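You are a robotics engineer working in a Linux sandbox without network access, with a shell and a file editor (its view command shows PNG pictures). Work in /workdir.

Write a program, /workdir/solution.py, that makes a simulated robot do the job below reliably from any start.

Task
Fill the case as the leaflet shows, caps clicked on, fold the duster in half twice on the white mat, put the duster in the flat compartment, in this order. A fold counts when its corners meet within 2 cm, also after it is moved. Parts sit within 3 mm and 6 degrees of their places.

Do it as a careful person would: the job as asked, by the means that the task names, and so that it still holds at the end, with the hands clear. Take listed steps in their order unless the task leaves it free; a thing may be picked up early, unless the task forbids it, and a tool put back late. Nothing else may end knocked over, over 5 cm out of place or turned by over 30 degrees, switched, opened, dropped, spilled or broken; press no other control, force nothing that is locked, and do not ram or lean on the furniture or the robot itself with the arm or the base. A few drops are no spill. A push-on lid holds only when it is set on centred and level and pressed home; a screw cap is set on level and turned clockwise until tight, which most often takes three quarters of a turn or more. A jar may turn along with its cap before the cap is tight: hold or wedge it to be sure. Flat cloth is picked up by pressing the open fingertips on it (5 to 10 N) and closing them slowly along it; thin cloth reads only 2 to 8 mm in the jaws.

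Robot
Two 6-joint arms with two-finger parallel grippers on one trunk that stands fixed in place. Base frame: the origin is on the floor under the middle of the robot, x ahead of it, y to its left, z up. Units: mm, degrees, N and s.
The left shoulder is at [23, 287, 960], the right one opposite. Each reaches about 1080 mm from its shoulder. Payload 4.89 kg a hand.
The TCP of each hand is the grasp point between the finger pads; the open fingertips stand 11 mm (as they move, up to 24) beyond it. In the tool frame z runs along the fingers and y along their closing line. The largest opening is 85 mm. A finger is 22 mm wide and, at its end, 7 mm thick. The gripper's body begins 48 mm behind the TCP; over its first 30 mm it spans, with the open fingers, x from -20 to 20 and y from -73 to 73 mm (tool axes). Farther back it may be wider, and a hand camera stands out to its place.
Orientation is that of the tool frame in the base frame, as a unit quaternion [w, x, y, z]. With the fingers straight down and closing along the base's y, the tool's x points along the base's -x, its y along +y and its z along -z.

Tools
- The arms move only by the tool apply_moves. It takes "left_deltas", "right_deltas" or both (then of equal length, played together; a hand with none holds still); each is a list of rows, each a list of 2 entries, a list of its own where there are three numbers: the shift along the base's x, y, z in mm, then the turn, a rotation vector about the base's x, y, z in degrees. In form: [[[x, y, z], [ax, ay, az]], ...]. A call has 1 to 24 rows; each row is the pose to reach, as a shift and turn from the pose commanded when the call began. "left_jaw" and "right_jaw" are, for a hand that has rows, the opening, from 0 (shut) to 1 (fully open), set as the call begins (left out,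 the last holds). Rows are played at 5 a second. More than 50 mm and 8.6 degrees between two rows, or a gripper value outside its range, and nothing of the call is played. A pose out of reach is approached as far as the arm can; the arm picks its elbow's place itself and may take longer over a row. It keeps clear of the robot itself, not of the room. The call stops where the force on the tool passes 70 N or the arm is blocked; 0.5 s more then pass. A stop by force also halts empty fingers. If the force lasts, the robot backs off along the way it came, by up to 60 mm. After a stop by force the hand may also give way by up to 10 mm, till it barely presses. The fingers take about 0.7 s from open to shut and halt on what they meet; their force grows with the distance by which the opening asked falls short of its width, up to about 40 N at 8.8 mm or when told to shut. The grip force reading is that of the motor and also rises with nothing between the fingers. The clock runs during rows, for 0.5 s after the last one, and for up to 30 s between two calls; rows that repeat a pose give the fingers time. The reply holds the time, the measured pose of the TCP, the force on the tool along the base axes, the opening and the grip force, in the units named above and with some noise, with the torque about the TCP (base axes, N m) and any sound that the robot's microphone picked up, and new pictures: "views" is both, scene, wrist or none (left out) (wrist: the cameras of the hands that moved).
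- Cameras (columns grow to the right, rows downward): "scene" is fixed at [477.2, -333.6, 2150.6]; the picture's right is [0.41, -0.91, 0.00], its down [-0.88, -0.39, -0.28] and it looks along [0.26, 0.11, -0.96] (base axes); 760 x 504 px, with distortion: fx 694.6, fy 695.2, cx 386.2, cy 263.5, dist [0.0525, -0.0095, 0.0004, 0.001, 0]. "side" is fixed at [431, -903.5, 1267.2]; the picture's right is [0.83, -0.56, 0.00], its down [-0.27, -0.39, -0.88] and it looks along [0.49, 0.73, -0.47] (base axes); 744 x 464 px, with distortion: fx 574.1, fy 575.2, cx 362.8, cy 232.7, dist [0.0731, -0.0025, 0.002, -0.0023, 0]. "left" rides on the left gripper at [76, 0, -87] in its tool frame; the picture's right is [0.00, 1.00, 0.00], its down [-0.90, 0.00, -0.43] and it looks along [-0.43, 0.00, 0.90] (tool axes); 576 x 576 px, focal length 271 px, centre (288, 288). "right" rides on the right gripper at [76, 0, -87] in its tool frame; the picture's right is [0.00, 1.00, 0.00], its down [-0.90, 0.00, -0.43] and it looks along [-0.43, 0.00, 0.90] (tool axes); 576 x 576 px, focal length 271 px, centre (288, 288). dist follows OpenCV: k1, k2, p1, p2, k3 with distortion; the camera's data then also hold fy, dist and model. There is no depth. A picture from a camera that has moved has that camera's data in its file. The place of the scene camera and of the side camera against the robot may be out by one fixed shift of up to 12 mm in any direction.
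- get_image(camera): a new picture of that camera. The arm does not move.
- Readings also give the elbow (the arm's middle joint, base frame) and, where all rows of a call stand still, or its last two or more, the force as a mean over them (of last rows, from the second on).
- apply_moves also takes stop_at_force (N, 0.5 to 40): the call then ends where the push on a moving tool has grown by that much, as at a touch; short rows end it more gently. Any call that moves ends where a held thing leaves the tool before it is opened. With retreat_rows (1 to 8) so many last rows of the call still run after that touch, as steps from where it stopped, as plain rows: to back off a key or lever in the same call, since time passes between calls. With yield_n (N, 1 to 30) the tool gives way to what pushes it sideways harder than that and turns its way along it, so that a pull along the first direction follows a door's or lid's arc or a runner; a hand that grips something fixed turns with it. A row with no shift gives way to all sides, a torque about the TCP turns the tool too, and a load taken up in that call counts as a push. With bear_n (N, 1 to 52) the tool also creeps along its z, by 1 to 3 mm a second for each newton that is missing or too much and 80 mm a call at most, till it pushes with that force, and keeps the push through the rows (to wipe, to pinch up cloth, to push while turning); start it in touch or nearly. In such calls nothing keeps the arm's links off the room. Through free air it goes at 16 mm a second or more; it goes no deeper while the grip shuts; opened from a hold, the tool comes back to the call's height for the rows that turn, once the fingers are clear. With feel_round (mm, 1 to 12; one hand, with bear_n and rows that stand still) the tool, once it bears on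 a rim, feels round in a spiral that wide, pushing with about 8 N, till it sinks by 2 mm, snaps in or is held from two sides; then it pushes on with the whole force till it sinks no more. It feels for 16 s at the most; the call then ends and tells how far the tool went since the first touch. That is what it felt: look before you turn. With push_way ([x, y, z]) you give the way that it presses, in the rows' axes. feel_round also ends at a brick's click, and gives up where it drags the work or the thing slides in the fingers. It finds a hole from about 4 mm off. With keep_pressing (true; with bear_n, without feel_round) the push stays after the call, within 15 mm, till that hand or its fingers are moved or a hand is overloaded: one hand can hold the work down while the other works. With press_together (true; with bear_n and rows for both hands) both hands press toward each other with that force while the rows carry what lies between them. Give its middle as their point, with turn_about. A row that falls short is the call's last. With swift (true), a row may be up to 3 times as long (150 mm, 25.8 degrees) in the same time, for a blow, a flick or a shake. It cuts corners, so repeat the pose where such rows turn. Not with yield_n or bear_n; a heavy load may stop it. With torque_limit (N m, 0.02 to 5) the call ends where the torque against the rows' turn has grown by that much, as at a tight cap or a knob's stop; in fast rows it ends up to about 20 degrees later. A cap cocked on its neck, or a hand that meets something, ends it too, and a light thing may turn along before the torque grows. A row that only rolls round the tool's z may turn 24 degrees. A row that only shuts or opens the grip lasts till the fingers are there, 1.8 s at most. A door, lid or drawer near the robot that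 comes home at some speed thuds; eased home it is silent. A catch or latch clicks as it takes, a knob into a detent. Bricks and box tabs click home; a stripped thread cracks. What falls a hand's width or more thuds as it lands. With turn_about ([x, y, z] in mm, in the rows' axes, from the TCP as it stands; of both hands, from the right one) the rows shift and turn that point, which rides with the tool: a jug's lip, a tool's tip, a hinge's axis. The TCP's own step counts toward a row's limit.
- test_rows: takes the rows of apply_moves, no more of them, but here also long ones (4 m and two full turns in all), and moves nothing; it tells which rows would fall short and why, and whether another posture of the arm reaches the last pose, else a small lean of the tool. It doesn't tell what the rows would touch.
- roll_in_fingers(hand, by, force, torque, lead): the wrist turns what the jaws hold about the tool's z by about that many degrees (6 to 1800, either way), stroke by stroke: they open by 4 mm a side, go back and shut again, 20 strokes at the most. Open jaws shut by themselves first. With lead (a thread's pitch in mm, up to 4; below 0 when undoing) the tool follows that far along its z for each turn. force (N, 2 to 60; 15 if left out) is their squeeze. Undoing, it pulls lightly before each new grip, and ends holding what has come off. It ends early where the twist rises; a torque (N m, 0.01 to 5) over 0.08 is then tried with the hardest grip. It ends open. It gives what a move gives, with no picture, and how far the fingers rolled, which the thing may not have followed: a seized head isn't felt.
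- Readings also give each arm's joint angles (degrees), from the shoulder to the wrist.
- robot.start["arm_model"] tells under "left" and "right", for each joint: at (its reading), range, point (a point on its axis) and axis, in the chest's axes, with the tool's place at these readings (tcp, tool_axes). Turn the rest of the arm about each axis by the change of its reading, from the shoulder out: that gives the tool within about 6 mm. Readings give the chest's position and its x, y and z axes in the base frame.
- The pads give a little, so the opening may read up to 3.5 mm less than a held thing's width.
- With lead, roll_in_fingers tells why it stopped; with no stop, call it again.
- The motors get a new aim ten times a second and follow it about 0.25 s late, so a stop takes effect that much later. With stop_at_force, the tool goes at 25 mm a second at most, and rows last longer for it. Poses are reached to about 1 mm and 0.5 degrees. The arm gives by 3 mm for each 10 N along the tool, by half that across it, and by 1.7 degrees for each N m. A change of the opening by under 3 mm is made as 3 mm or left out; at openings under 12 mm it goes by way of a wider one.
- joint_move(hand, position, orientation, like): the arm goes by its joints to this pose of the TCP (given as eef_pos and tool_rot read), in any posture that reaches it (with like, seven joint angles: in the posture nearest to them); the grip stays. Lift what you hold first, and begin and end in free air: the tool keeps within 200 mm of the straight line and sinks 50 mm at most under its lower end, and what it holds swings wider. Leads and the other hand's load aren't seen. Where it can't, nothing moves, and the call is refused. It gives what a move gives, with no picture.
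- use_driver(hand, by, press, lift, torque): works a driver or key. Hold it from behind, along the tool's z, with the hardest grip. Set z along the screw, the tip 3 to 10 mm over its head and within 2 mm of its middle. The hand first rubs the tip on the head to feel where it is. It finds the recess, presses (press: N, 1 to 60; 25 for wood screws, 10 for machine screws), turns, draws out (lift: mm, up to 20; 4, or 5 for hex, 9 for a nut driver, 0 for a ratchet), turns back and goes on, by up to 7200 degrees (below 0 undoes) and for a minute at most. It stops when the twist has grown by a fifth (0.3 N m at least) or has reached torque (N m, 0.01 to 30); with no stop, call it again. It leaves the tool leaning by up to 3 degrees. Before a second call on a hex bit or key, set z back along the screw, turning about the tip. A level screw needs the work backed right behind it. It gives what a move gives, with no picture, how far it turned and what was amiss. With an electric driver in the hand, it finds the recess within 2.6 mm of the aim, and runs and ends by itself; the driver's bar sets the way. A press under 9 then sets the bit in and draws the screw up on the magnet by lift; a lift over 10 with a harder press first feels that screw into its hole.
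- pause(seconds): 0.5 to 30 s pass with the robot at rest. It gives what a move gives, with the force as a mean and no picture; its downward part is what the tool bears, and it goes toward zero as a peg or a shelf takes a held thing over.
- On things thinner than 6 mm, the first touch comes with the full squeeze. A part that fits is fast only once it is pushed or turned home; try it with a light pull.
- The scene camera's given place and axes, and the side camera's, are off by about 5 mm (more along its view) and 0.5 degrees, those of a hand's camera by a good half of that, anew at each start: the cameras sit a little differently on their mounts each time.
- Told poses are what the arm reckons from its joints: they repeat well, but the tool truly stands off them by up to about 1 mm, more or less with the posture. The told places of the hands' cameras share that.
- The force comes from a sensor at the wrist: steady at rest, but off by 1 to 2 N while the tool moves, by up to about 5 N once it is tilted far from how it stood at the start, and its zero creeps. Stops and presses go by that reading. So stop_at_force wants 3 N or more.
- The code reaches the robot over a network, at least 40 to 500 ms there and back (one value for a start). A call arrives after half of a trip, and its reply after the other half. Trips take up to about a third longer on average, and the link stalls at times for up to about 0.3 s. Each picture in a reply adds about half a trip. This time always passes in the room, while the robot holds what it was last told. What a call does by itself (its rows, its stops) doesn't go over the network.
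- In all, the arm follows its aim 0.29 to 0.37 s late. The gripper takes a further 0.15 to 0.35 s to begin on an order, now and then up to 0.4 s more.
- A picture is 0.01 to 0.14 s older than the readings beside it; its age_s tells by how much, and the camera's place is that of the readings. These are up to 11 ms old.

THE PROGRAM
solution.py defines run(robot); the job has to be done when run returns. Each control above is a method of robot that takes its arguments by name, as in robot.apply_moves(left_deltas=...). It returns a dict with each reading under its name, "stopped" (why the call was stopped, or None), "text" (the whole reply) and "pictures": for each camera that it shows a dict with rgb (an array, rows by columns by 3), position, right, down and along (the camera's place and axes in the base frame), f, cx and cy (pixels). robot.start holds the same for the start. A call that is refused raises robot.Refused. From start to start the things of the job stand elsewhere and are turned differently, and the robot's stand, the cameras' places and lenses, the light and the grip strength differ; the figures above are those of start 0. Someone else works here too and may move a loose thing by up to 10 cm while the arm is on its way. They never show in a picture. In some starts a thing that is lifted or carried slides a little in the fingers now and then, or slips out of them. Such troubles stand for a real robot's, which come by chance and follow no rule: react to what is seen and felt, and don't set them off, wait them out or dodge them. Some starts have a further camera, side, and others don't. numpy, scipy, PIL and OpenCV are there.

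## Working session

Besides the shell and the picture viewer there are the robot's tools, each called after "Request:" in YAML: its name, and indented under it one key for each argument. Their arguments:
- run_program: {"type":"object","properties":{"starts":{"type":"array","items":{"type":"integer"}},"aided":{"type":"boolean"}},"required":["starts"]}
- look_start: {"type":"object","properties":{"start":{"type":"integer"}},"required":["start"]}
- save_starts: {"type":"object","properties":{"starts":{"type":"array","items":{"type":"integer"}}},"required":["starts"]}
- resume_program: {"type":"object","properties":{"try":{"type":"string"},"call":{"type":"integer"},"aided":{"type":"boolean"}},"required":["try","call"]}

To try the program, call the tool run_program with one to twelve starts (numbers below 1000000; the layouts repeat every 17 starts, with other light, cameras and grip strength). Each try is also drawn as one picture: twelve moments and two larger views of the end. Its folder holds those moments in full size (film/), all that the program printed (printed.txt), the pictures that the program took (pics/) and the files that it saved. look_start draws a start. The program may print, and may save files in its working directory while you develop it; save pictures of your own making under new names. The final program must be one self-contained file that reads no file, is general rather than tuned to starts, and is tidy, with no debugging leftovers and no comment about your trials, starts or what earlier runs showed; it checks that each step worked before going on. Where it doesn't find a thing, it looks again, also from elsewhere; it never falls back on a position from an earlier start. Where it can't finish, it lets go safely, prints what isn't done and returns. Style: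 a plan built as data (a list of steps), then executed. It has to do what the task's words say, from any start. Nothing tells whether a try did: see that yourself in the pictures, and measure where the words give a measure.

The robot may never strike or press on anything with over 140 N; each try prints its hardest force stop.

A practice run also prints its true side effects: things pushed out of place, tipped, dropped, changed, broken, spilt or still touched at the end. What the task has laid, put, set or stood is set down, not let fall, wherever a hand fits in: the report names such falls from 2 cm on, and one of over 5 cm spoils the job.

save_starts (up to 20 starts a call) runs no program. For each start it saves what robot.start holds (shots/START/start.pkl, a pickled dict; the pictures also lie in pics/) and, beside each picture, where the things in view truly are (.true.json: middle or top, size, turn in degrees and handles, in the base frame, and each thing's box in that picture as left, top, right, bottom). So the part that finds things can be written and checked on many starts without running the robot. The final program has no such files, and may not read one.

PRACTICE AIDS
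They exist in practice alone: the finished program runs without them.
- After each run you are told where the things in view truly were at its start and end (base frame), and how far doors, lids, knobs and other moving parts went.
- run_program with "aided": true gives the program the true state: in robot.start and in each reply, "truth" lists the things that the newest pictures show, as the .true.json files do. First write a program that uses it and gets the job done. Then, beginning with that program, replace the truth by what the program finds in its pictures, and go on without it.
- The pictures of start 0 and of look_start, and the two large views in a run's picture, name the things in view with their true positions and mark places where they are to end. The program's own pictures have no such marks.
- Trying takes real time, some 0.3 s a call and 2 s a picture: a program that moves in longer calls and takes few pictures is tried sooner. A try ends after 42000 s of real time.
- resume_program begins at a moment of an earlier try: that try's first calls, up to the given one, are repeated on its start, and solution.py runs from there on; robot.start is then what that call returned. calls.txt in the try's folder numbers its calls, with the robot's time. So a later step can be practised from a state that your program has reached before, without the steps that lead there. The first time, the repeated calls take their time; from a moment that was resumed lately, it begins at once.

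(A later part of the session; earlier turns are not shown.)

```bash
cd /workdir && wc -l src/*.py exp/*.py && cat src/a_base.py src/b_rig.py
```

```text
   121 src/a_base.py
   225 src/b_rig.py
    76 src/c_set.py
   170 src/d_vision.py
   332 src/e_bench.py
   163 src/f_outline.py
   347 src/g_duster.py
    36 src/z_plan.py
    92 exp/dev.py
    17 exp/e1.py
    17 exp/e2.py
    17 exp/e3.py
    14 exp/e4.py
    79 exp/lib0.py
    80 exp/lib1.py
    13 exp/lib2.py
    69 exp/x.py
    63 exp/x_case1.py
     9 exp/x_case2.py
     8 exp/x_cloth.py
    16 exp/x_crease.py
    56 exp/x_flip.py
    53 exp/x_fold.py
    54 exp/x_fold1.py
    23 exp/x_mid.py
    18 exp/x_move.py
    38 exp/x_pinch.py
    24 exp/x_reach.py
    22 exp/x_rel.py
     6 exp/x_scoop.py
     4 exp/x_spread.py
    18 exp/x_tent.py
  2280 total
"""Fill the eyepiece case, click the caps on, fold the duster twice and put it away."""
import itertools
from dataclasses import dataclass

import cv2
import numpy as np
from scipy.optimize import least_squares
from scipy.spatial.transform import Rotation

LEFT, RIGHT = "left", "right"
HANDS = (LEFT, RIGHT)
UP = np.array([0.0, 0.0, 1.0])
JAW_MAX = 85.0
CAMERA = np.array([76.0, 0.0, -87.0])  # hand camera in the tool frame
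TIP = 24.0  # how far the shut fingertips stand beyond the TCP


class Trouble(Exception):
    """A step cannot be finished."""


# ---------------------------------------------------------------- geometry

def vec(*values):
    return np.array(values, float)


def at(xy, z):
    return vec(xy[0], xy[1], z)


def norm(v):
    return float(np.linalg.norm(v))


def unit(v):
    return np.asarray(v, float) / max(norm(v), 1e-9)


def heading(angle):
    return vec(np.cos(np.radians(angle)), np.sin(np.radians(angle)))


def bearing(v):
    return float(np.degrees(np.arctan2(v[1], v[0])))


def wrap(angle, period=360.0):
    return (angle + period / 2) % period - period / 2


def ramp(x, zero, one):
    return np.clip((x - zero) / (one - zero), 0, 1)


def cross2(a, b):
    return a[..., 0] * b[..., 1] - a[..., 1] * b[..., 0]


def turn(axis, angle):
    return Rotation.from_euler(axis, angle, degrees=True)


def tool(yaw=0.0, lean=0.0):
    """Fingers down, closing across the bearing `yaw`, their tips leaning towards it by `lean`."""
    return turn("z", yaw) * turn("y", -lean) * Rotation.from_quat([0, 1, 0, 0])


# ---------------------------------------------------------------- arm

class Arm:
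    """Reach of one arm, from the robot's own arm model."""

    def __init__(self, model, chest):
        points = np.array(model["point"], float)
        axes = np.array(model["axis"], float)
        tcp = np.array(model["tcp"], float)
        along = np.array(model["tool_axes"], float)[2]
        flat = lambda v: v - axes[1] * (v @ axes[1])
        self.base = points[0] + chest
        self.upper = norm(flat(points[3] - points[1]))
        self.fore = norm(flat(points[4] - points[3]))
        self.hand = float((tcp - points[5]) @ along)
        wrist = tcp - self.hand * along
        self.knuckle = norm(wrist - points[5])
        self.offset = float((wrist - points[0]) @ axes[1])

    def plane(self, position, rotation):
        """Bearing of the arm's plane and the distance from the shoulder to the forearm's end."""
        along = rotation.apply(UP)
        wrist = position - self.hand * along - self.base
        radius = max(norm(wrist[:2]), abs(self.offset) + 1)
        azimuth = bearing(wrist) - np.degrees(np.arcsin(self.offset / radius))
        normal = at(heading(azimuth + 90), 0)
        end = wrist - self.offset * normal - self.knuckle * unit(np.cross(along, normal))
        return azimuth, norm(end)

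    def slack(self, position, rotation):
        """Millimetres that the arm has to spare at this pose, before it is stretched out or meets its shoulder."""
        wrist = position - self.hand * rotation.apply(UP) - self.base
        return min(self.upper + self.fore - self.plane(position, rotation)[1],
                   norm(wrist[:2]) - 280 + 0.8 * max(wrist[2] - 72, 0))

    def radial(self, position):
        return bearing(np.asarray(position)[:2] - self.base[:2])

    def eased(self, position, rotation, slack=18.0):
        """The rotation, leaned outwards or inwards no more than it takes to reach the position."""
        axis = at(heading(self.radial(position) - 90), 0)
        outwards = 1 if norm(position[:2] - self.base[:2]) > 500 else -1
        for lean in outwards * np.arange(0, 62, 2):
            leaned = Rotation.from_rotvec(axis * lean, degrees=True) * rotation
            if self.slack(position, leaned) >= slack:
                break
        return leaned

    def twist(self, position, rotation):
        """Turn of the last wrist joint, 0 with the camera towards the shoulder."""
        normal = at(heading(self.plane(position, rotation)[0] + 90), 0)
        local = rotation.inv().apply(normal)
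        return float(np.degrees(np.arctan2(-local[0], local[1])))


# ---------------------------------------------------------------- cameras

class View:
    """One picture with the camera's place and lens."""

    def __init__(self, picture, mount=None, jaws_open=False):
        self.rgb = np.ascontiguousarray(picture["rgb"])
        self.free = np.ones(self.rgb.shape[:2], np.uint8)  # where the picture shows the room
        if mount is not None:
            self.free[318:] = 0
            self.free[318:440, 212:364] = jaws_open
        self.told_position = np.array(picture["position"], float)
        told = np.column_stack([picture[k] for k in ("right", "down", "along")])
        self.told_axes = Rotation.from_matrix(told).as_matrix()
        self.focal = vec(picture["f"], picture.get("fy", picture["f"]))
        self.centre = vec(picture["cx"], picture["cy"]) - 0.5
        self.dist = np.array(picture.get("dist", np.zeros(5)), float)
        self.correct(np.zeros(6) if mount is None else mount)

    def correct(self, mount):
        """Apply a shift (mm) and a turn (degrees) of the camera, both in its own axes."""
        self.position = self.told_position + self.told_axes @ mount[:3]
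        self.axes = self.told_axes @ Rotation.from_rotvec(mount[3:], degrees=True).as_matrix()

    def project(self, points):
        local = (np.asarray(points, float) - self.position) @ self.axes
        depth = np.maximum(local[..., 2], 1.0)
        x, y = np.clip(local[..., 0] / depth, -2, 2), np.clip(local[..., 1] / depth, -2, 2)
        k1, k2, p1, p2, k3 = self.dist
        r2 = x * x + y * y
        gain = 1 + r2 * (k1 + r2 * (k2 + r2 * k3))
        bent = np.stack([x * gain + 2 * p1 * x * y + p2 * (r2 + 2 * x * x),
                         y * gain + 2 * p2 * x * y + p1 * (r2 + 2 * y * y)], -1)
        return bent * self.focal + self.centre

    def on_plane(self, pixels, z):
        """Where the rays through the pixels meet the height z."""
        pixels = np.asarray(pixels, float)
        scaled = ((pixels - self.centre) / self.focal).reshape(-1, 1, 2)
        ideal = cv2.undistortPoints(scaled, np.eye(3), self.dist).reshape(pixels.shape)
        rays = np.concatenate([ideal, np.ones_like(ideal[..., :1])], -1) @ self.axes.T
        return self.position + rays * ((z - self.position[2]) / rays[..., 2])[..., None]

    def sees(self, pixels):
        """Whether pixels lie in the picture and are not known to be hidden."""
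        inside = ((pixels >= 2) & (pixels < vec(*self.free.shape[::-1]) - 3)).all(-1)
        return inside & (self.sample(pixels, self.free) > 0)

    def hide(self, points):
        """Take what lies behind a solid, given by points round it, for unseen."""
        cv2.fillConvexPoly(self.free, cv2.convexHull(self.project(points).round().astype(np.int32)), 0)

    def sample(self, pixels, image=None):
        image = self.rgb if image is None else image
        grid = np.asarray(pixels, np.float32)
        flat = grid.reshape(-1, grid.shape[-2] if grid.ndim > 1 else 1, 2)
        values = cv2.remap(image, flat, None, cv2.INTER_LINEAR, borderMode=cv2.BORDER_REPLICATE)
        return values.reshape(grid.shape[:-1] + image.shape[2:])


class Plan:
    """A picture redrawn as a ground plan at one height; columns run along x, rows along y."""

    def __init__(self, view, middle, half, z, scale=1.0):
        self.view, self.scale = view, scale
        self.origin = np.asarray(middle[:2], float) - half
        xs, ys = (np.arange(0, 2 * h, scale) for h in np.broadcast_to(half, 2))
        x, y = np.meshgrid(xs + self.origin[0], ys + self.origin[1])
        self.pixels = view.project(np.stack([x, y, np.full_like(x, z)], -1))
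        self.seen = view.sees(self.pixels)

    def of(self, image):
        """An image that is aligned with the picture, redrawn; zero where the picture shows nothing."""
        values = self.view.sample(self.pixels, image.astype(np.float32))
        values[~self.seen] = 0
        return values

    @property
    def rgb(self):
        return self.of(self.view.rgb)

    def ring_mean(self, image, inner, outer):
        """For each cell, the mean of the redrawn image over a ring (mm) round it."""
        reach = np.arange(-np.ceil(outer / self.scale), np.ceil(outer / self.scale) + 1) * self.scale
        radius = np.hypot(*np.meshgrid(reach, reach))
        soft = self.scale / 2
        kernel = ramp(radius, outer + soft, outer - soft) * (ramp(radius, inner - soft, inner + soft) if inner else 1)
        return cv2.filter2D(self.of(image), -1, kernel / kernel.sum(), borderType=cv2.BORDER_CONSTANT)

    def peaks(self, score, least, apart, count):
        """(score, place) of the best cells, at least `apart` mm from each other."""
        score, found = score.astype(np.float32), []
        while len(found) < count:
            _, best, _, cell = cv2.minMaxLoc(score)
            if best < least:
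                break
            found.append((best, self.place(cell)))
            cv2.circle(score, cell, int(apart / self.scale), 0, -1)
        return found

    def place(self, cells):
        return self.origin + np.asarray(cells, float) * self.scale

    def places(self):
        return self.place(np.stack(np.indices(self.seen.shape)[::-1], -1))

    def cell(self, places):
        return (np.asarray(places, float)[..., :2] - self.origin) / self.scale


# ---------------------------------------------------------------- motion

class Rig:
    """The robot's controls, with absolute poses and the latest readings."""

    def __init__(self, robot):
        self.robot = robot
        self.reading = robot.start
        chest = np.array(robot.start["chest position"], float)
        self.arms = {hand: Arm(robot.start["arm_model"][hand], chest) for hand in HANDS}
        self.mounts = {hand: np.zeros(6) for hand in HANDS}
        self.snaps = 0

    def position(self, hand):
        return np.array(self.reading[hand + "_eef_pos"], float)

    def rotation(self, hand):
        w, x, y, z = self.reading[hand + "_tool_rot"]
        return Rotation.from_quat([x, y, z, w])

    def force(self, hand):
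        return np.array(self.reading[hand + "_contact_force"], float)

    def gap(self, hand):
        return float(self.reading[hand + "_finger_gap"])

    def call(self, control, **arguments):
        reply = getattr(self.robot, control)(**arguments)
        if LEFT + "_eef_pos" in reply:
            self.reading = reply
        self.snaps += any(sound in str(reply.get("heard")) for sound in ("snap", "click"))
        return reply

    def view(self, camera):
        reply = self.call("get_image", camera=camera)
        return View(reply["pictures"][camera], self.mounts.get(camera), camera in HANDS and self.gap(camera) > 80)

    def turning(self, hand, start, end):
        """Rotation along a leg as a function of its fraction, never through the wrist's stop."""
        first, last = (self.arms[hand].twist(*pose) for pose in (start, end))
        roll = first - last if abs(first - last) > 130 else 0.0
        rest = (end[1] * turn("z", -roll) * start[1].inv()).as_rotvec()
        angle = abs(roll) + np.degrees(norm(rest))
        return angle, lambda f: Rotation.from_rotvec(rest * f) * start[1] * turn("z", roll * f)

    def move(self, paths, jaw=None, step=46.0, spin=8.0, dwell=0, **options):
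        """Take each hand through its list of (position, rotation); None keeps either as it is.

        Returns why the robot stopped early, or None.
        """
        rows = {hand: [] for hand in paths}
        now = {hand: (self.position(hand), self.rotation(hand)) for hand in paths}
        for leg in zip(*paths.values()):
            ends = {hand: (now[hand][0] if p is None else np.asarray(p, float),
                           now[hand][1] if r is None else r) for hand, (p, r) in zip(paths, leg)}
            turns = {hand: self.turning(hand, now[hand], ends[hand]) for hand in paths}
            count = max(max(norm(ends[h][0] - now[h][0]) / step, turns[h][0] / spin) for h in paths)
            count = max(1, int(np.ceil(count - 1e-6)))
            for hand in paths:
                shift = ends[hand][0] - now[hand][0]
                rows[hand] += [(now[hand][0] + shift * i / count, turns[hand][1](i / count))
                               for i in range(1, count + 1)]
            now = ends
        for poses in rows.values():
            poses += poses[-1:] * dwell
        total = len(next(iter(rows.values())))
        size = int(np.ceil(total / np.ceil(total / 24)))
        origins = {hand: (self.position(hand), self.rotation(hand)) for hand in paths}
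        for first in range(0, total, size):
            arguments = dict(options)
            for hand, poses in rows.items():
                p0, r0 = poses[first - 1] if first else origins[hand]
                arguments[hand + "_deltas"] = [
                    [(p - p0).tolist(), (r * r0.inv()).as_rotvec(degrees=True).tolist()]
                    for p, r in poses[first:first + size]]
                opening = jaw.get(hand) if isinstance(jaw, dict) else jaw
                if opening is not None:
                    arguments[hand + "_jaw"] = float(np.clip(opening / JAW_MAX, 0, 1))
            stopped = self.call("apply_moves", **arguments)["stopped"]
            if stopped:
                return stopped
        return None

    def go(self, hand, position=None, rotation=None, **options):
        return self.move({hand: [(position, rotation)]}, **options)

    def shift(self, hands, by, **options):
        return self.move({hand: [(self.position(hand) + by, None)] for hand in hands}, **options)

    def stay(self, hands, **options):
        return self.move({hand: [(None, None)] for hand in hands}, **options)

    def travel(self, goals, level, **options):
        """Go to each hand's (position, rotation), sideways only at or above the height `level`."""
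        paths = {}
        for hand, (position, rotation) in goals.items():
            arm, here, held = self.arms[hand], self.position(hand), self.rotation(hand)
            rise, above = at(here, max(here[2], level)), at(position, max(position[2], level))
            paths[hand] = [(rise, arm.eased(rise, held, 8)), (above, arm.eased(above, rotation, 8)),
                           (position, rotation)]
        stands = {hand: [self.position(hand)] + [p for p, _ in path] for hand, path in paths.items()}
        legs = [i for i in range(3) if i == 1 or any(norm(s[i + 1] - s[i]) > 1 for s in stands.values())]
        return self.move({hand: [path[i] for i in legs] for hand, path in paths.items()}, **options)

    def viewpoint(self, hand, target, distance, yaw, lean=0.0):
        """Tool pose that has the target in the middle of the free part of the hand's picture."""
        ray = turn("y", -6).apply(UP)
        for extra in range(0, 45, 3):
            rotation = tool(yaw, lean + extra)
            position = target - rotation.apply(CAMERA + ray * distance)
            if self.arms[hand].slack(position, rotation) > 15:
                break
        return position, rotation
```

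```bash
cd /workdir && cat src/f_outline.py src/g_duster.py src/z_plan.py
```

```text
# ---------------------------------------------------------------- the duster's outline

SIDE = 270.0  # side of the duster


def purple_mask(plan):
    rgb = cv2.GaussianBlur(plan.rgb, (0, 0), 0.8)
    grey = rgb.min(-1)
    white = np.median(rgb[plan.seen & (grey >= np.percentile(grey[plan.seen], 93))], axis=0)
    r, g, b = np.moveaxis(rgb * (200 / np.maximum(white, 1)), -1, 0)
    mask = (((r + b) / 2 - g) > 0.16 * (g + 25)) & (r > 0.97 * g) & (b > 1.08 * g) & (r < 1.25 * b)
    return cv2.morphologyEx((mask & plan.seen).astype(np.uint8), cv2.MORPH_CLOSE, np.ones((3, 3)))


def fit_line(points):
    """A point on the line through the points, and its direction from the first to the last."""
    middle = points.mean(0)
    along = np.linalg.svd(points - middle, full_matrices=False)[2][0]
    return middle, along * np.sign(along @ (points[-1] - points[0]))


def meet(first, second):
    return first[0] + first[1] * cross2(second[0] - first[0], second[1]) / (cross2(first[1], second[1]) + 1e-9)


@dataclass
class Tip:
    """A place where the outline comes to a point."""
    index: int
    place: np.ndarray
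    inward: np.ndarray
    angle: float
    legs: list  # how far the outline runs straight from here, counter-clockwise and clockwise
    room: float  # how far inwards the cloth is smooth
    shade: float  # how much darker the ground is beside it, which tells of thickness

    @property
    def score(self):
        """How much this looks like one of the duster's own corners, lying free."""
        return float((0.1 + 0.9 * ramp(self.room, 8, 32)) * (0.1 + 0.9 * ramp(abs(self.angle - 88), 30, 10))
                     * (0.15 + 0.85 * ramp(self.shade, 0.2, 0.05)) * ramp(min(self.legs), 8, 28))


class Outline:
    """The duster's silhouette on the table, counter-clockwise in steps of 1 mm."""

    def __init__(self, plan):
        self.plan = plan
        contours, _ = cv2.findContours(purple_mask(plan), cv2.RETR_EXTERNAL, cv2.CHAIN_APPROX_NONE)
        largest = max(contours, key=cv2.contourArea, default=None)
        if largest is None or cv2.contourArea(largest) * plan.scale ** 2 < 2500:
            raise Trouble("the duster is not in view")
        self.hidden = cv2.dilate((~plan.seen).astype(np.uint8), np.ones((7, 7)))
        self.whole = not self.hidden[largest[:, 0, 1], largest[:, 0, 0]].any()
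        points = plan.place(largest[:, 0])
        if cross2(points, np.roll(points, -1, 0)).sum() < 0:
            points = points[::-1]
        points = np.mean([np.roll(points, k, 0) for k in (-2, -1, 0, 1, 2)], axis=0)
        loop = np.vstack([points, points[:1]])
        run = np.concatenate([[0], np.cumsum(np.linalg.norm(np.diff(loop, axis=0), axis=1))])
        self.points = np.column_stack([np.interp(np.arange(0, run[-1]), run, loop[:, k]) for k in (0, 1)])
        moments = cv2.moments(self.points.astype(np.float32))
        self.cover = moments["m00"] / SIDE ** 2
        self.middle = vec(moments["m10"], moments["m01"]) / moments["m00"]
        self.light = np.log(cv2.GaussianBlur(plan.rgb.sum(-1), (0, 0), 1.2) + 10)
        self.slope = np.hypot(cv2.Sobel(self.light, -1, 1, 0), cv2.Sobel(self.light, -1, 0, 1)) / 8
        ahead, behind = (np.roll(self.points, k, 0) - self.points for k in (-13, 13))
        angles = np.degrees(np.arctan2(cross2(ahead, behind), (ahead * behind).sum(1))) % 360
        lowest = np.min([np.roll(angles, k) for k in range(-12, 13)], axis=0)
        self.tips = [self.tip(int(i)) for i in np.flatnonzero((angles == lowest) & (angles < 140))
                     if not self.sample(self.hidden, self.points[i])]

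    def sample(self, image, places):
        cells = np.clip(self.plan.cell(places).round().astype(int), 0, np.array(image.shape[::-1]) - 1)
        return image[cells[..., 1], cells[..., 0]]

    def point(self, index):
        return self.points[index % len(self.points)]

    def straight(self, index, way):
        """How far the outline runs straight from an index on, and the line that it starts along."""
        for length in range(16, 130, 4):
            points = self.point(index + way * np.arange(4, length + 5))
            middle, along = fit_line(points)
            if np.abs(cross2(along, points - middle)).max() > 1.2 + length / 100:
                break
        return length, fit_line(self.point(index + way * np.arange(4, min(length, 36) + 1)))

    def tip(self, index):
        legs, lines = zip(*(self.straight(index, way) for way in (1, -1)))
        ahead, behind = (along for _, along in lines)
        angle = (bearing(behind) - bearing(ahead)) % 360
        inward, place = heading(bearing(ahead) + angle / 2), meet(*lines)
        if norm(place - self.point(index)) > 7:
            place = self.point(index)
        a, b = np.mgrid[0:60:1.5, 0:60:1.5]
        inside = place + inward * 6.5 + a[..., None] * ahead + b[..., None] * behind
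        creases = ((inside - place) @ inward)[self.sample(self.slope, inside) > 0.022]
        shades = []
        for along, side in ((ahead, -90), (behind, 90)):
            edge, out = place + np.arange(6, 26)[:, None] * along, heading(bearing(along) + side)
            shades.append(abs(np.mean(self.sample(self.light, edge + out * 18)
                                      - self.sample(self.light, edge + out * 4.5))))
        return Tip(index, place, inward, angle, list(legs), np.sort(np.r_[creases, [70] * 3])[2], min(shades))

    def bulge(self, first, last):
        """How far the outline between two indices strays from the straight line."""
        points = self.point(np.arange(first, first + (last - first) % len(self.points) + 1))
        return float(np.abs(cross2(unit(points[-1] - points[0]), points - points[0])).max())

    def edges(self):
        """(likelihood, first tip, last tip) for what may be whole edges of the duster, counter-clockwise."""
        found = []
        for first, last in itertools.permutations(self.tips, 2):
            chord = last.place - first.place
            askew = max(abs(wrap(bearing(tip.inward) - bearing(chord) - angle))
                        for tip, angle in ((first, 45), (last, 135)))
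            fit = (ramp(norm(chord) / SIDE, 0.82, 0.97) * ramp(norm(chord) / SIDE, 1.08, 1.03) * ramp(askew, 40, 10)
                   * ramp(self.bulge(first.index, last.index), 50, 10))
            found.append((fit * np.sqrt((0.25 + first.score) * (0.25 + last.score)), first, last))
        return [edge for edge in found if edge[0] > 0.15]

    def farthest(self, place):
        return self.tip(int(np.linalg.norm(self.points - place, axis=1).argmax()))

    def neighbour(self, held, least):
        """The tip that is most likely to share an edge with a corner that is held at a place, or None."""
        return max((tip for tip in self.tips if 0.78 < norm(tip.place - held) / SIDE < 1.0 and tip.score >= least
                    and 15 < abs(wrap(bearing(held - tip.place) - bearing(tip.inward))) < 75),
                   key=lambda tip: tip.score, default=None)

    def flank(self, held):
        """Where to pin the cloth, and from which way, to get hold of it to one side of the diagonal from `held`."""
        tail = self.farthest(held)
        axis, flanks = unit(tail.place - held), []
        for way in (1, -1):
            indices = tail.index + way * np.arange(200)
            inside = np.linalg.norm(self.point(indices) - held, axis=1) < min(norm(tail.place - held) - 45, 290)
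            index = indices[inside.argmax()]
            flanks.append((way * cross2(axis, self.point(index) - held), index))
        (narrow, _), (_, index) = sorted(flanks)
        inward = heading(bearing(self.point(index + 14) - self.point(index - 14)) + 90)
        doubled = narrow < 18  # both edges then lie on this side, and only the upper one is wanted
        return self.point(index) + inward * (54 if doubled else 29), inward

    def corners(self):
        """The corners of the four-sided shape that fits the outline, counter-clockwise from the near right."""
        box = cv2.boxPoints(cv2.minAreaRect(self.points.astype(np.float32))).astype(float)
        box = np.array(sorted(box, key=lambda corner: bearing(corner - self.middle)))
        marks = [int(np.linalg.norm(self.points - corner, axis=1).argmin()) for corner in box]
        sides = []
        for first, last in zip(marks, np.roll(marks, -1)):
            length = max((last - first) % len(self.points), 20)
            sides.append(fit_line(self.point(first + np.arange(length // 10, length - length // 10))))
        return np.array([meet(sides[i - 1], sides[i]) for i in range(4)])

    def is_flat(self):
        corners = self.corners()
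        sides = np.linalg.norm(corners - np.roll(corners, 1, 0), axis=1)
        gaps = [np.linalg.norm(self.points - corner, axis=1).min() for corner in corners]
        return self.whole and self.cover > 0.94 and sides.min() > 0.94 * SIDE and max(gaps) < 16


# ---------------------------------------------------------------- handling the duster

SIDES = {LEFT: 1, RIGHT: -1}
OPEN = 44.0  # opening of the jaws when they are set on the cloth
PLY = 0.65  # thickness of one layer under a fingertip
SWINGS = (0, 12, -12, 24, -24)  # by how much the jaws may close askew on a corner
TRAIL = 45.0  # bearing along which the duster is trailed over the mat


class Duster:
    """Spreads, folds and moves the duster."""

    def __init__(self, rig, bench):
        self.rig, self.bench = rig, bench
        self.mat = None
        self.floor = TABLE + 2
        self.holding = set()

    # ---- looking

    def sight_mat(self, middle, distance, yaw):
        self.rig.travel({LEFT: self.rig.viewpoint(LEFT, at(middle, self.floor), distance, yaw)}, LEVEL + 30, dwell=1)
        view = self.rig.view(LEFT)
        return view, mat_edges(view, middle)

    def locate_mat(self):
        """Find the mat, and by its edges how the left hand's camera sits."""
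        rig = self.rig
        rig.travel({RIGHT: PARKED[RIGHT]}, LEVEL + 30)
        beside = self.bench.case.middle + (0, 300)
        guesses = [find_mat(rig.view("scene"), *WORKSPACE, 6), beside, beside + (0, 150), beside - (120, 0)]
        for guess in (guess for guess in guesses if guess is not None):
            middle = find_mat(self.sight_mat(guess, 480, 0)[0], guess, 380, 3)
            if middle is None:
                continue
            sightings = [self.sight_mat(middle, *pose) for pose in ((400, -65), (330, 65), (390, 0))]
            if all(len(edges) > 15 for _, edges in sightings):
                mount, pose, misfit = fit_mount(sightings, mat_errors, [*middle, 0])
                if misfit < 2.5:
                    rig.mounts[LEFT], self.mat = mount, pose[:2]
                    return
        raise Trouble("the mat was not found")

    def look(self, hand=LEFT, target=None, distance=390, height=1):
        """The duster's outline from above a place, for edges that lie `height` above the mat."""
        rig = self.rig
        target = at(self.mat if target is None else target, self.floor)
        if hand == LEFT:
            goals = {LEFT: rig.viewpoint(LEFT, target, distance, 0), RIGHT: PARKED[RIGHT]}
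        else:
            goals = {RIGHT: rig.viewpoint(RIGHT, target, distance, rig.arms[RIGHT].radial(target))}
        rig.travel(goals, LEVEL, jaw=JAW_MAX, dwell=1)
        return Outline(Plan(rig.view(hand), target, 340, self.floor + height))

    # ---- holding

    def tips(self, hand):
        return self.rig.position(hand) + self.rig.rotation(hand).apply(UP) * TIP

    def yaw(self, hand):
        return bearing(self.rig.rotation(hand).apply(vec(0, 1, 0))) - 90

    def holds(self, hands):
        return all(self.rig.gap(hand) > 0.45 for hand in hands)

    def stance(self, spot, rotation, gap, height):
        """The pose that has the lowest edges of the fingertips round a spot, at a height above the mat."""
        width = rotation.apply(vec(1, 0, 0))
        low = width * (-11 * np.clip(width[2] / 0.15, -1, 1))
        return at(spot, self.floor + height) - low - rotation.apply(UP) * fingertips(gap), rotation

    def grip_rotation(self, hand, spot, closing, then_turn=0.0, swings=(0,)):
        """(cost, rotation) for closing the hand along a direction at a spot; no rotation if it cannot be done."""
        arm, options = self.rig.arms[hand], [(200, 0, None)]
        for side, swing, lean in itertools.product((90, -90), swings, range(-36, 37, 4)):
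            position, rotation = self.stance(spot, tool(bearing(closing) + side + swing, lean), OPEN, 0)
            twist = arm.twist(position, rotation)
            if arm.slack(position, rotation) > 12 and abs(twist) < 160:
                room = self.bench.clearance(position, rotation, OPEN, spot)
                cost = (abs(swing) + abs(lean) + abs(twist) / 20 + max(abs(twist + then_turn) - 135, 0)
                        + 10 * max(12 - room, 0) + 200 * (room < 2))
                options.append((cost, len(options), rotation))
        return min(options)[::2]

    def bear(self, poses, force, **options):
        """Slide each hand to its pose while it presses on the mat."""
        self.rig.move({hand: [(at(position, self.rig.position(hand)[2]), rotation)]
                       for hand, (position, rotation) in poses.items()}, bear_n=force, push_way=DOWN, **options)

    def load(self, hand, inward):
        """The moment about the fingertips that tips the hand along a direction, and the force that it bears."""
        force = self.rig.force(hand)
        moment = 1000 * np.array(self.rig.reading[hand + "_torque"]) - np.cross(
            self.tips(hand) - self.rig.position(hand), force)
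        return vec(moment @ at(heading(bearing(inward) + 90), 0), force[2])

    def scoop(self, hand, pin, inward, plies, spare=0.0, **freedom):
        """Pin the cloth with one finger and push its rim up with the other; returns whether it is held.

        The hand is tipped until both fingers bear alike, and then so that the outer one is `spare` off the mat.
        """
        rig, rise = self.rig, plies * PLY
        _, upright = self.grip_rotation(hand, pin - inward * OPEN / 2, inward, **freedom)
        if upright is None:
            return False
        closing = unit(upright.apply(vec(0, 1, 0))[:2])
        inward = closing * np.sign(closing @ inward)

        def stance(gap, height=0.0):
            tipped = Rotation.from_rotvec(at(heading(bearing(inward) - 90), 0) * np.arctan(rise / (max(gap, 14) + 7)))
            return self.stance(pin - inward * gap / 2, tipped * upright, gap, height)

        if rig.travel({hand: stance(OPEN, 40)}, LEVEL - 30, jaw=OPEN):
            return False
        rig.go(hand, *stance(OPEN, rise + 4), step=22, dwell=2)
        idle = self.load(hand, inward)
        for _ in range(4):
            self.bear({hand: stance(OPEN)}, 10, dwell=2)
            moment, force = self.load(hand, inward) - idle
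            outer = np.clip(moment / max(force, 1) / (OPEN / 2 + 3.5), -1, 1)
            if abs(outer) < 0.4:
                break
            rise = max(rise - 0.9 * outer, 0)
        rise -= spare
        for gap in (36, 28, 20, 12, 0):
            self.bear({hand: stance(gap)}, 10, jaw=gap, dwell=1)
        self.holding.add(hand)
        return self.holds([hand])

    def pinch(self, spots, closing):
        """Pinch up a pleat at each hand's spot; returns whether all hold it."""
        rotations = {hand: self.grip_rotation(hand, spot, closing)[1] for hand, spot in spots.items()}
        if None in rotations.values():
            return False
        stances = lambda height: {hand: self.stance(spots[hand], rotations[hand], OPEN, height) for hand in spots}
        self.rig.travel(stances(40), LEVEL - 30, jaw=OPEN)
        self.rig.move({hand: [pose] for hand, pose in stances(2).items()}, step=22)
        self.bear(stances(0), 8, dwell=2)
        self.bear(stances(0), 8, dwell=1, jaw=0)
        self.holding.update(spots)
        return self.holds(spots)

    def carry(self, paths, **options):
        """Move the fingertips along paths of (point, rotation); returns whether the cloth stayed in."""
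        poses = {hand: [] for hand in paths}
        for hand, path in paths.items():
            for point, rotation in path:
                rotation = self.rig.arms[hand].eased(point + UP * TIP, rotation, 25)
                poses[hand].append((point - rotation.apply(UP) * TIP, rotation))
        self.rig.move(poses, **options)
        return self.holds(paths)

    def brush(self, ways, length, height):
        """Let go of the cloth's rim and brush it down, each hand along its way."""
        self.rig.stay(ways, jaw=24, dwell=1)
        self.carry({hand: [(at(self.tips(hand)[:2] + way * run, self.floor + height), self.rig.rotation(hand))
                           for run in (2, length)] for hand, way in ways.items()}, step=12)

    def let_go(self, hands=HANDS, opening=24):
        hands = [hand for hand in hands if hand in self.holding]
        if hands:
            self.rig.stay(hands, jaw=opening, dwell=1)
            self.rig.shift(hands, UP * 60, step=30)
            self.holding.difference_update(hands)

    # ---- spreading

    def take_corner(self, hand, tip, then_turn=0.0):
        return self.scoop(hand, tip.place + tip.inward * 28, tip.inward, 1, then_turn=then_turn, swings=SWINGS)

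    def trail(self):
        """Hang the duster from the left hand and lay it out across the mat, keeping hold."""
        tail, rotation = self.mat + (-160, -150), tool(TRAIL - 90)
        lift = [(at(self.tips(LEFT), self.floor + 170), tool(self.yaw(LEFT))),
                (at(tail + heading(TRAIL) * 30, self.floor + 400), rotation)]
        lay = [(at(tail, self.floor + 365), rotation), (at(tail + heading(TRAIL) * 375, self.floor + 14), rotation)]
        return self.carry({LEFT: lift}, dwell=2) and self.carry({LEFT: lay}, step=36)

    def drape(self, turns, width, drop, way, end):
        """Hang the duster from both hands and lay it down, away from the robot (way 1) or towards it (-1).

        Each hand turns as given. They end round the point `end`, at most `width` apart; the cloth hangs `drop` down.
        """
        now, yaws = {hand: self.tips(hand) for hand in HANDS}, {}
        for hand in HANDS:
            radial = self.rig.arms[hand].radial(self.mat)
            first = wrap(self.yaw(hand) - radial)
            yaws[hand] = radial + vec(first, np.clip(first + turns[hand], -145, 145))
        swing, span = wrap(bearing(now[LEFT] - now[RIGHT]) - 90), norm(now[LEFT] - now[RIGHT])

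        def follow(stations, **options):
            return self.carry({hand: [(centre + at(heading(90 + swing * (1 - done)) * SIDES[hand] * apart / 2, 0),
                                       tool(np.interp(done, (0, 1), yaws[hand]))) for centre, apart, done in stations]
                               for hand in HANDS}, **options)

        raised = at((now[LEFT] + now[RIGHT]) / 2, self.floor + 130)
        start = at(end[:2] - (way * (drop + 15), 0), self.floor + drop + 25)
        if not follow([(raised + (start - raised) * f, min(span, width - 40) - 20, f) for f in (0, 1 / 3, 2 / 3, 1)]):
            return False
        follow([(start, width, 1)], stop_at_force=4)
        span = norm(self.tips(LEFT) - self.tips(RIGHT)) - 9
        return self.holds(HANDS) and follow([(start + (way * 12, 0, -25), span, 1), (end - (way * 20, 0, 0), span, 1),
                                             (end, span, 1)], step=34)

    def lay_flat(self, turns):
        """Lay the duster out from two corners; then open the jaws away from it and brush the corners down."""
        if not self.drape(turns, SIDE - 8, SIDE - 20, -1, at(self.mat + (-135, -8), self.floor + 4)):
            return
        ways = {hand: heading(180 - 45 * SIDES[hand]) for hand in HANDS}
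        self.rig.stay(HANDS, bear_n=4, push_way=DOWN, dwell=1)
        for gap in (12, 24):
            self.bear({hand: (self.rig.position(hand) + at(way * 6, 0), None) for hand, way in ways.items()},
                      4, jaw=gap, dwell=1)
        self.brush(ways, 40, 4)

    @staticmethod
    def corner_turn(hand, edge, inward, side):
        """How far a hand that holds a corner has to turn for `lay_flat`.

        `edge` runs from the right hand to the left; `inward` is the bearing at which the cloth leaves the fingers,
        and `side` is 1 where it lies to the left of the edge, else -1.
        """
        along = bearing(-SIDES[hand] * edge)
        return wrap(90 - bearing(edge)) - SIDES[hand] * (45 + 90 * side) - wrap(inward - along)

    def open_by_edge(self, outline):
        """Lay the duster out from both ends of one of its edges; returns whether there was one to take."""
        options = [(150, 0, None, None)]
        for (likely, *ends), side in itertools.product(outline.edges(), (1, -1)):
            tips = dict(zip((RIGHT, LEFT), ends[::side]))
            edge = tips[LEFT].place - tips[RIGHT].place
            swing = abs(wrap(bearing(edge) - 90))
            turns = {hand: self.corner_turn(hand, edge, bearing(tip.inward), side) for hand, tip in tips.items()}
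            if swing < 115:
                effort = sum(self.grip_rotation(hand, tip.place, tip.inward, turns[hand], SWINGS)[0]
                             for hand, tip in tips.items())
                options.append((effort + swing / 8 - 40 * np.log(likely), len(options), tips, turns))
        _, _, tips, turns = min(options)
        if tips and all(self.take_corner(hand, tips[hand], turns[hand]) for hand in HANDS):
            self.lay_flat(turns)
        return bool(tips)

    def open_by_corner(self, tip):
        """Lay the duster out from one tip and, if that is a corner, from the next corner too.

        Returns where the tip was left if it was none: the point farthest from there then is a corner.
        """
        if not (self.take_corner(LEFT, tip) and self.trail()):
            return None
        held, facing, own_side = self.tips(LEFT)[:2], TRAIL + 180, None
        outline = self.look(RIGHT, held - heading(TRAIL) * 230, 330)
        tail = outline.farthest(held).place
        if norm(tail - held) < 1.14 * SIDE:
            return held
        corner = outline.neighbour(held, 0.3)
        if not corner:
            pin, inward = outline.flank(held)
            swing = wrap(90 - bearing(held - pin))
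            if not (self.scoop(RIGHT, pin, inward, 1, then_turn=swing, swings=SWINGS)
                    and self.drape(dict.fromkeys(HANDS, swing), norm(held - pin) + 30, 215, 1,
                                   at(self.mat + (65, 25), self.floor + 40))):
                return None
            self.let_go([RIGHT], OPEN)
            own_side = -np.sign(cross2(held - tail, inward))
            held, facing = self.tips(LEFT)[:2], facing + swing
            corner = self.look(RIGHT, self.mat + (-70, 0), 330).neighbour(held, 0.0)
        if corner:
            edge = held - corner.place
            side = np.sign(cross2(edge, corner.inward))
            turns = {LEFT: self.corner_turn(LEFT, edge, facing, own_side or side),
                     RIGHT: self.corner_turn(RIGHT, edge, bearing(corner.inward), side)}
            if self.take_corner(RIGHT, corner, turns[RIGHT]):
                self.lay_flat(turns)
        return None

    def spread(self):
        """Work the duster flat on the mat."""
        dropped, tries = None, 0
        for _ in range(ROUNDS):
            outline = self.look()
            if outline.is_flat():
                return
            if outline.cover > 0.65 and tries < 2 and self.open_by_edge(outline):
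                dropped, tries = None, tries + 1
            else:
                tip = max(outline.tips, key=lambda tip: tip.score) if dropped is None else outline.farthest(dropped)
                dropped, tries = self.open_by_corner(tip), 0
            self.let_go()
        raise Trouble("the duster could not be spread out")

    # ---- folding

    def halve(self):
        """Lift the duster by its middle line, so that the halves hang together, and lay it down."""
        corners = Outline(Plan(self.rig.view(LEFT), self.mat, 340, self.floor + 1)).corners()
        a, b, c, d = min((np.roll(corners, k, 0) for k in range(4)),
                         key=lambda q: abs(wrap(bearing(q[2] + q[3] - q[0] - q[1]) - 75)))
        spine = (c + d - a - b) / 2
        reach = norm(spine) / 2 - 20
        spots = {hand: (a + b + c + d) / 4 + unit(spine) * side * reach for hand, side in SIDES.items()}
        if self.pinch(spots, unit(b + c - a - d)):
            drop, end = SIDE / 2 - OPEN / 2, self.mat + (-105, -10)
            held = {hand: self.rig.rotation(hand) for hand in HANDS}

            def path(hand, stations):
                return [(at(end + (ahead, SIDES[hand] * (reach - 1)), self.floor + height),
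                         turn("z", 90 - bearing(spine)) * held[hand]) for ahead, height in stations]

            self.carry({hand: [(at(self.tips(hand), self.floor + drop + 15), held[hand])] for hand in HANDS},
                       step=30, dwell=2)
            self.carry({hand: path(hand, [(drop + 40, drop + 15)]) for hand in HANDS}, step=30, dwell=2)
            self.carry({hand: path(hand, [(drop + 20, drop + 6), (20, 6), (0, 6)]) for hand in HANDS}, step=30)
        self.let_go()

    def quarter(self):
        """Fold the right end of the halved duster over onto its left end."""
        a, b, c, d = self.look(target=self.mat + (-60, -10), distance=340, height=5).corners()
        depth = 36
        first, last = heading(bearing(b - a) + 90), heading(bearing(c - d) + 90)
        if self.scoop(LEFT, b + (a - b) * 0.4 + first * depth, first, 2):
            start, end = self.tips(LEFT)[:2], c + (d - c) * 0.4 - last * (depth + 1)
            swing, yaw = wrap(bearing(last) - bearing(first)), self.yaw(LEFT)
            arc = ((0.03, 17), (0.2, 65), (0.45, 89), (0.7, 74), (0.9, 37), (1, 8))
            if self.carry({LEFT: [(at(start + (end - start) * f, self.floor + height), tool(yaw + swing * f))
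                                  for f, height in arc]}, step=30):
                self.brush({LEFT: last}, 55, 8)
        self.let_go()

    def stow(self):
        """Draw the folded duster by its second spine into the compartment."""
        a, b, c, d = self.look(target=self.mat + (-60, 55), distance=260, height=5).corners()
        inward = heading(bearing(b - a) + 90)
        if self.scoop(LEFT, (a + b) / 2 + inward * 34, inward, 4, 0.8):
            case = self.bench.case
            home, way = case.place(COMPARTMENT), heading(case.yaw - 90)
            held, rotation = tool(self.yaw(LEFT)), tool(self.yaw(LEFT) + wrap(bearing(-way) - bearing(inward)))
            self.carry({LEFT: [(at(self.tips(LEFT)[:2] - inward * 10, self.floor + 15), held),
                               (at(home - way * 150, self.floor + 45), rotation)]}, step=20)
            self.carry({LEFT: [(at(home + way * 5, self.floor + 45), rotation),
                               (at(home + way * 40, BED + 10), rotation)]}, step=20)
        self.let_go(opening=14)
        self.look(target=self.bench.case.place(COMPARTMENT), distance=260, height=8)


ROUNDS = 6


# ---------------------------------------------------------------- the job

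PLAN = [
    ("find the case", "bench", "locate_case"),
    ("find the parts", "bench", "survey"),
    ("put the tube in", "bench", "seat", "tube"),
    ("put the bottle in", "bench", "seat", "bottle"),
    ("put the blower in", "bench", "seat", "blower"),
    ("put the blue eyepiece in", "bench", "seat", "blue eyepiece"),
    ("put the yellow eyepiece in", "bench", "seat", "yellow eyepiece"),
    ("put the red eyepiece in", "bench", "seat", "red eyepiece"),
    ("cap the bottle", "bench", "cap", "teal cap", "bottle"),
    ("cap the tube", "bench", "cap", "green cap", "tube"),
    ("cap the blue eyepiece", "bench", "cap", "white cap", "blue eyepiece"),
    ("cap the yellow eyepiece", "bench", "cap", "white cap", "yellow eyepiece"),
    ("cap the red eyepiece", "bench", "cap", "white cap", "red eyepiece"),
]


def run(robot):
    rig = Rig(robot)
    bench = Bench(rig)
    workers = {"bench": bench}
    for index, (_, worker, action, *arguments) in enumerate(PLAN):
        try:
            getattr(workers[worker], action)(*arguments)
        except (Trouble, robot.Refused) as trouble:
            print(f"Stopped, since {trouble}. Not done:", "; ".join(step[0] for step in PLAN[index:]))
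            break
    else:
        print("Done.")
    if bench.carried:
        bench.put_back()
    rig.travel(PARKED, LEVEL + 100)
```

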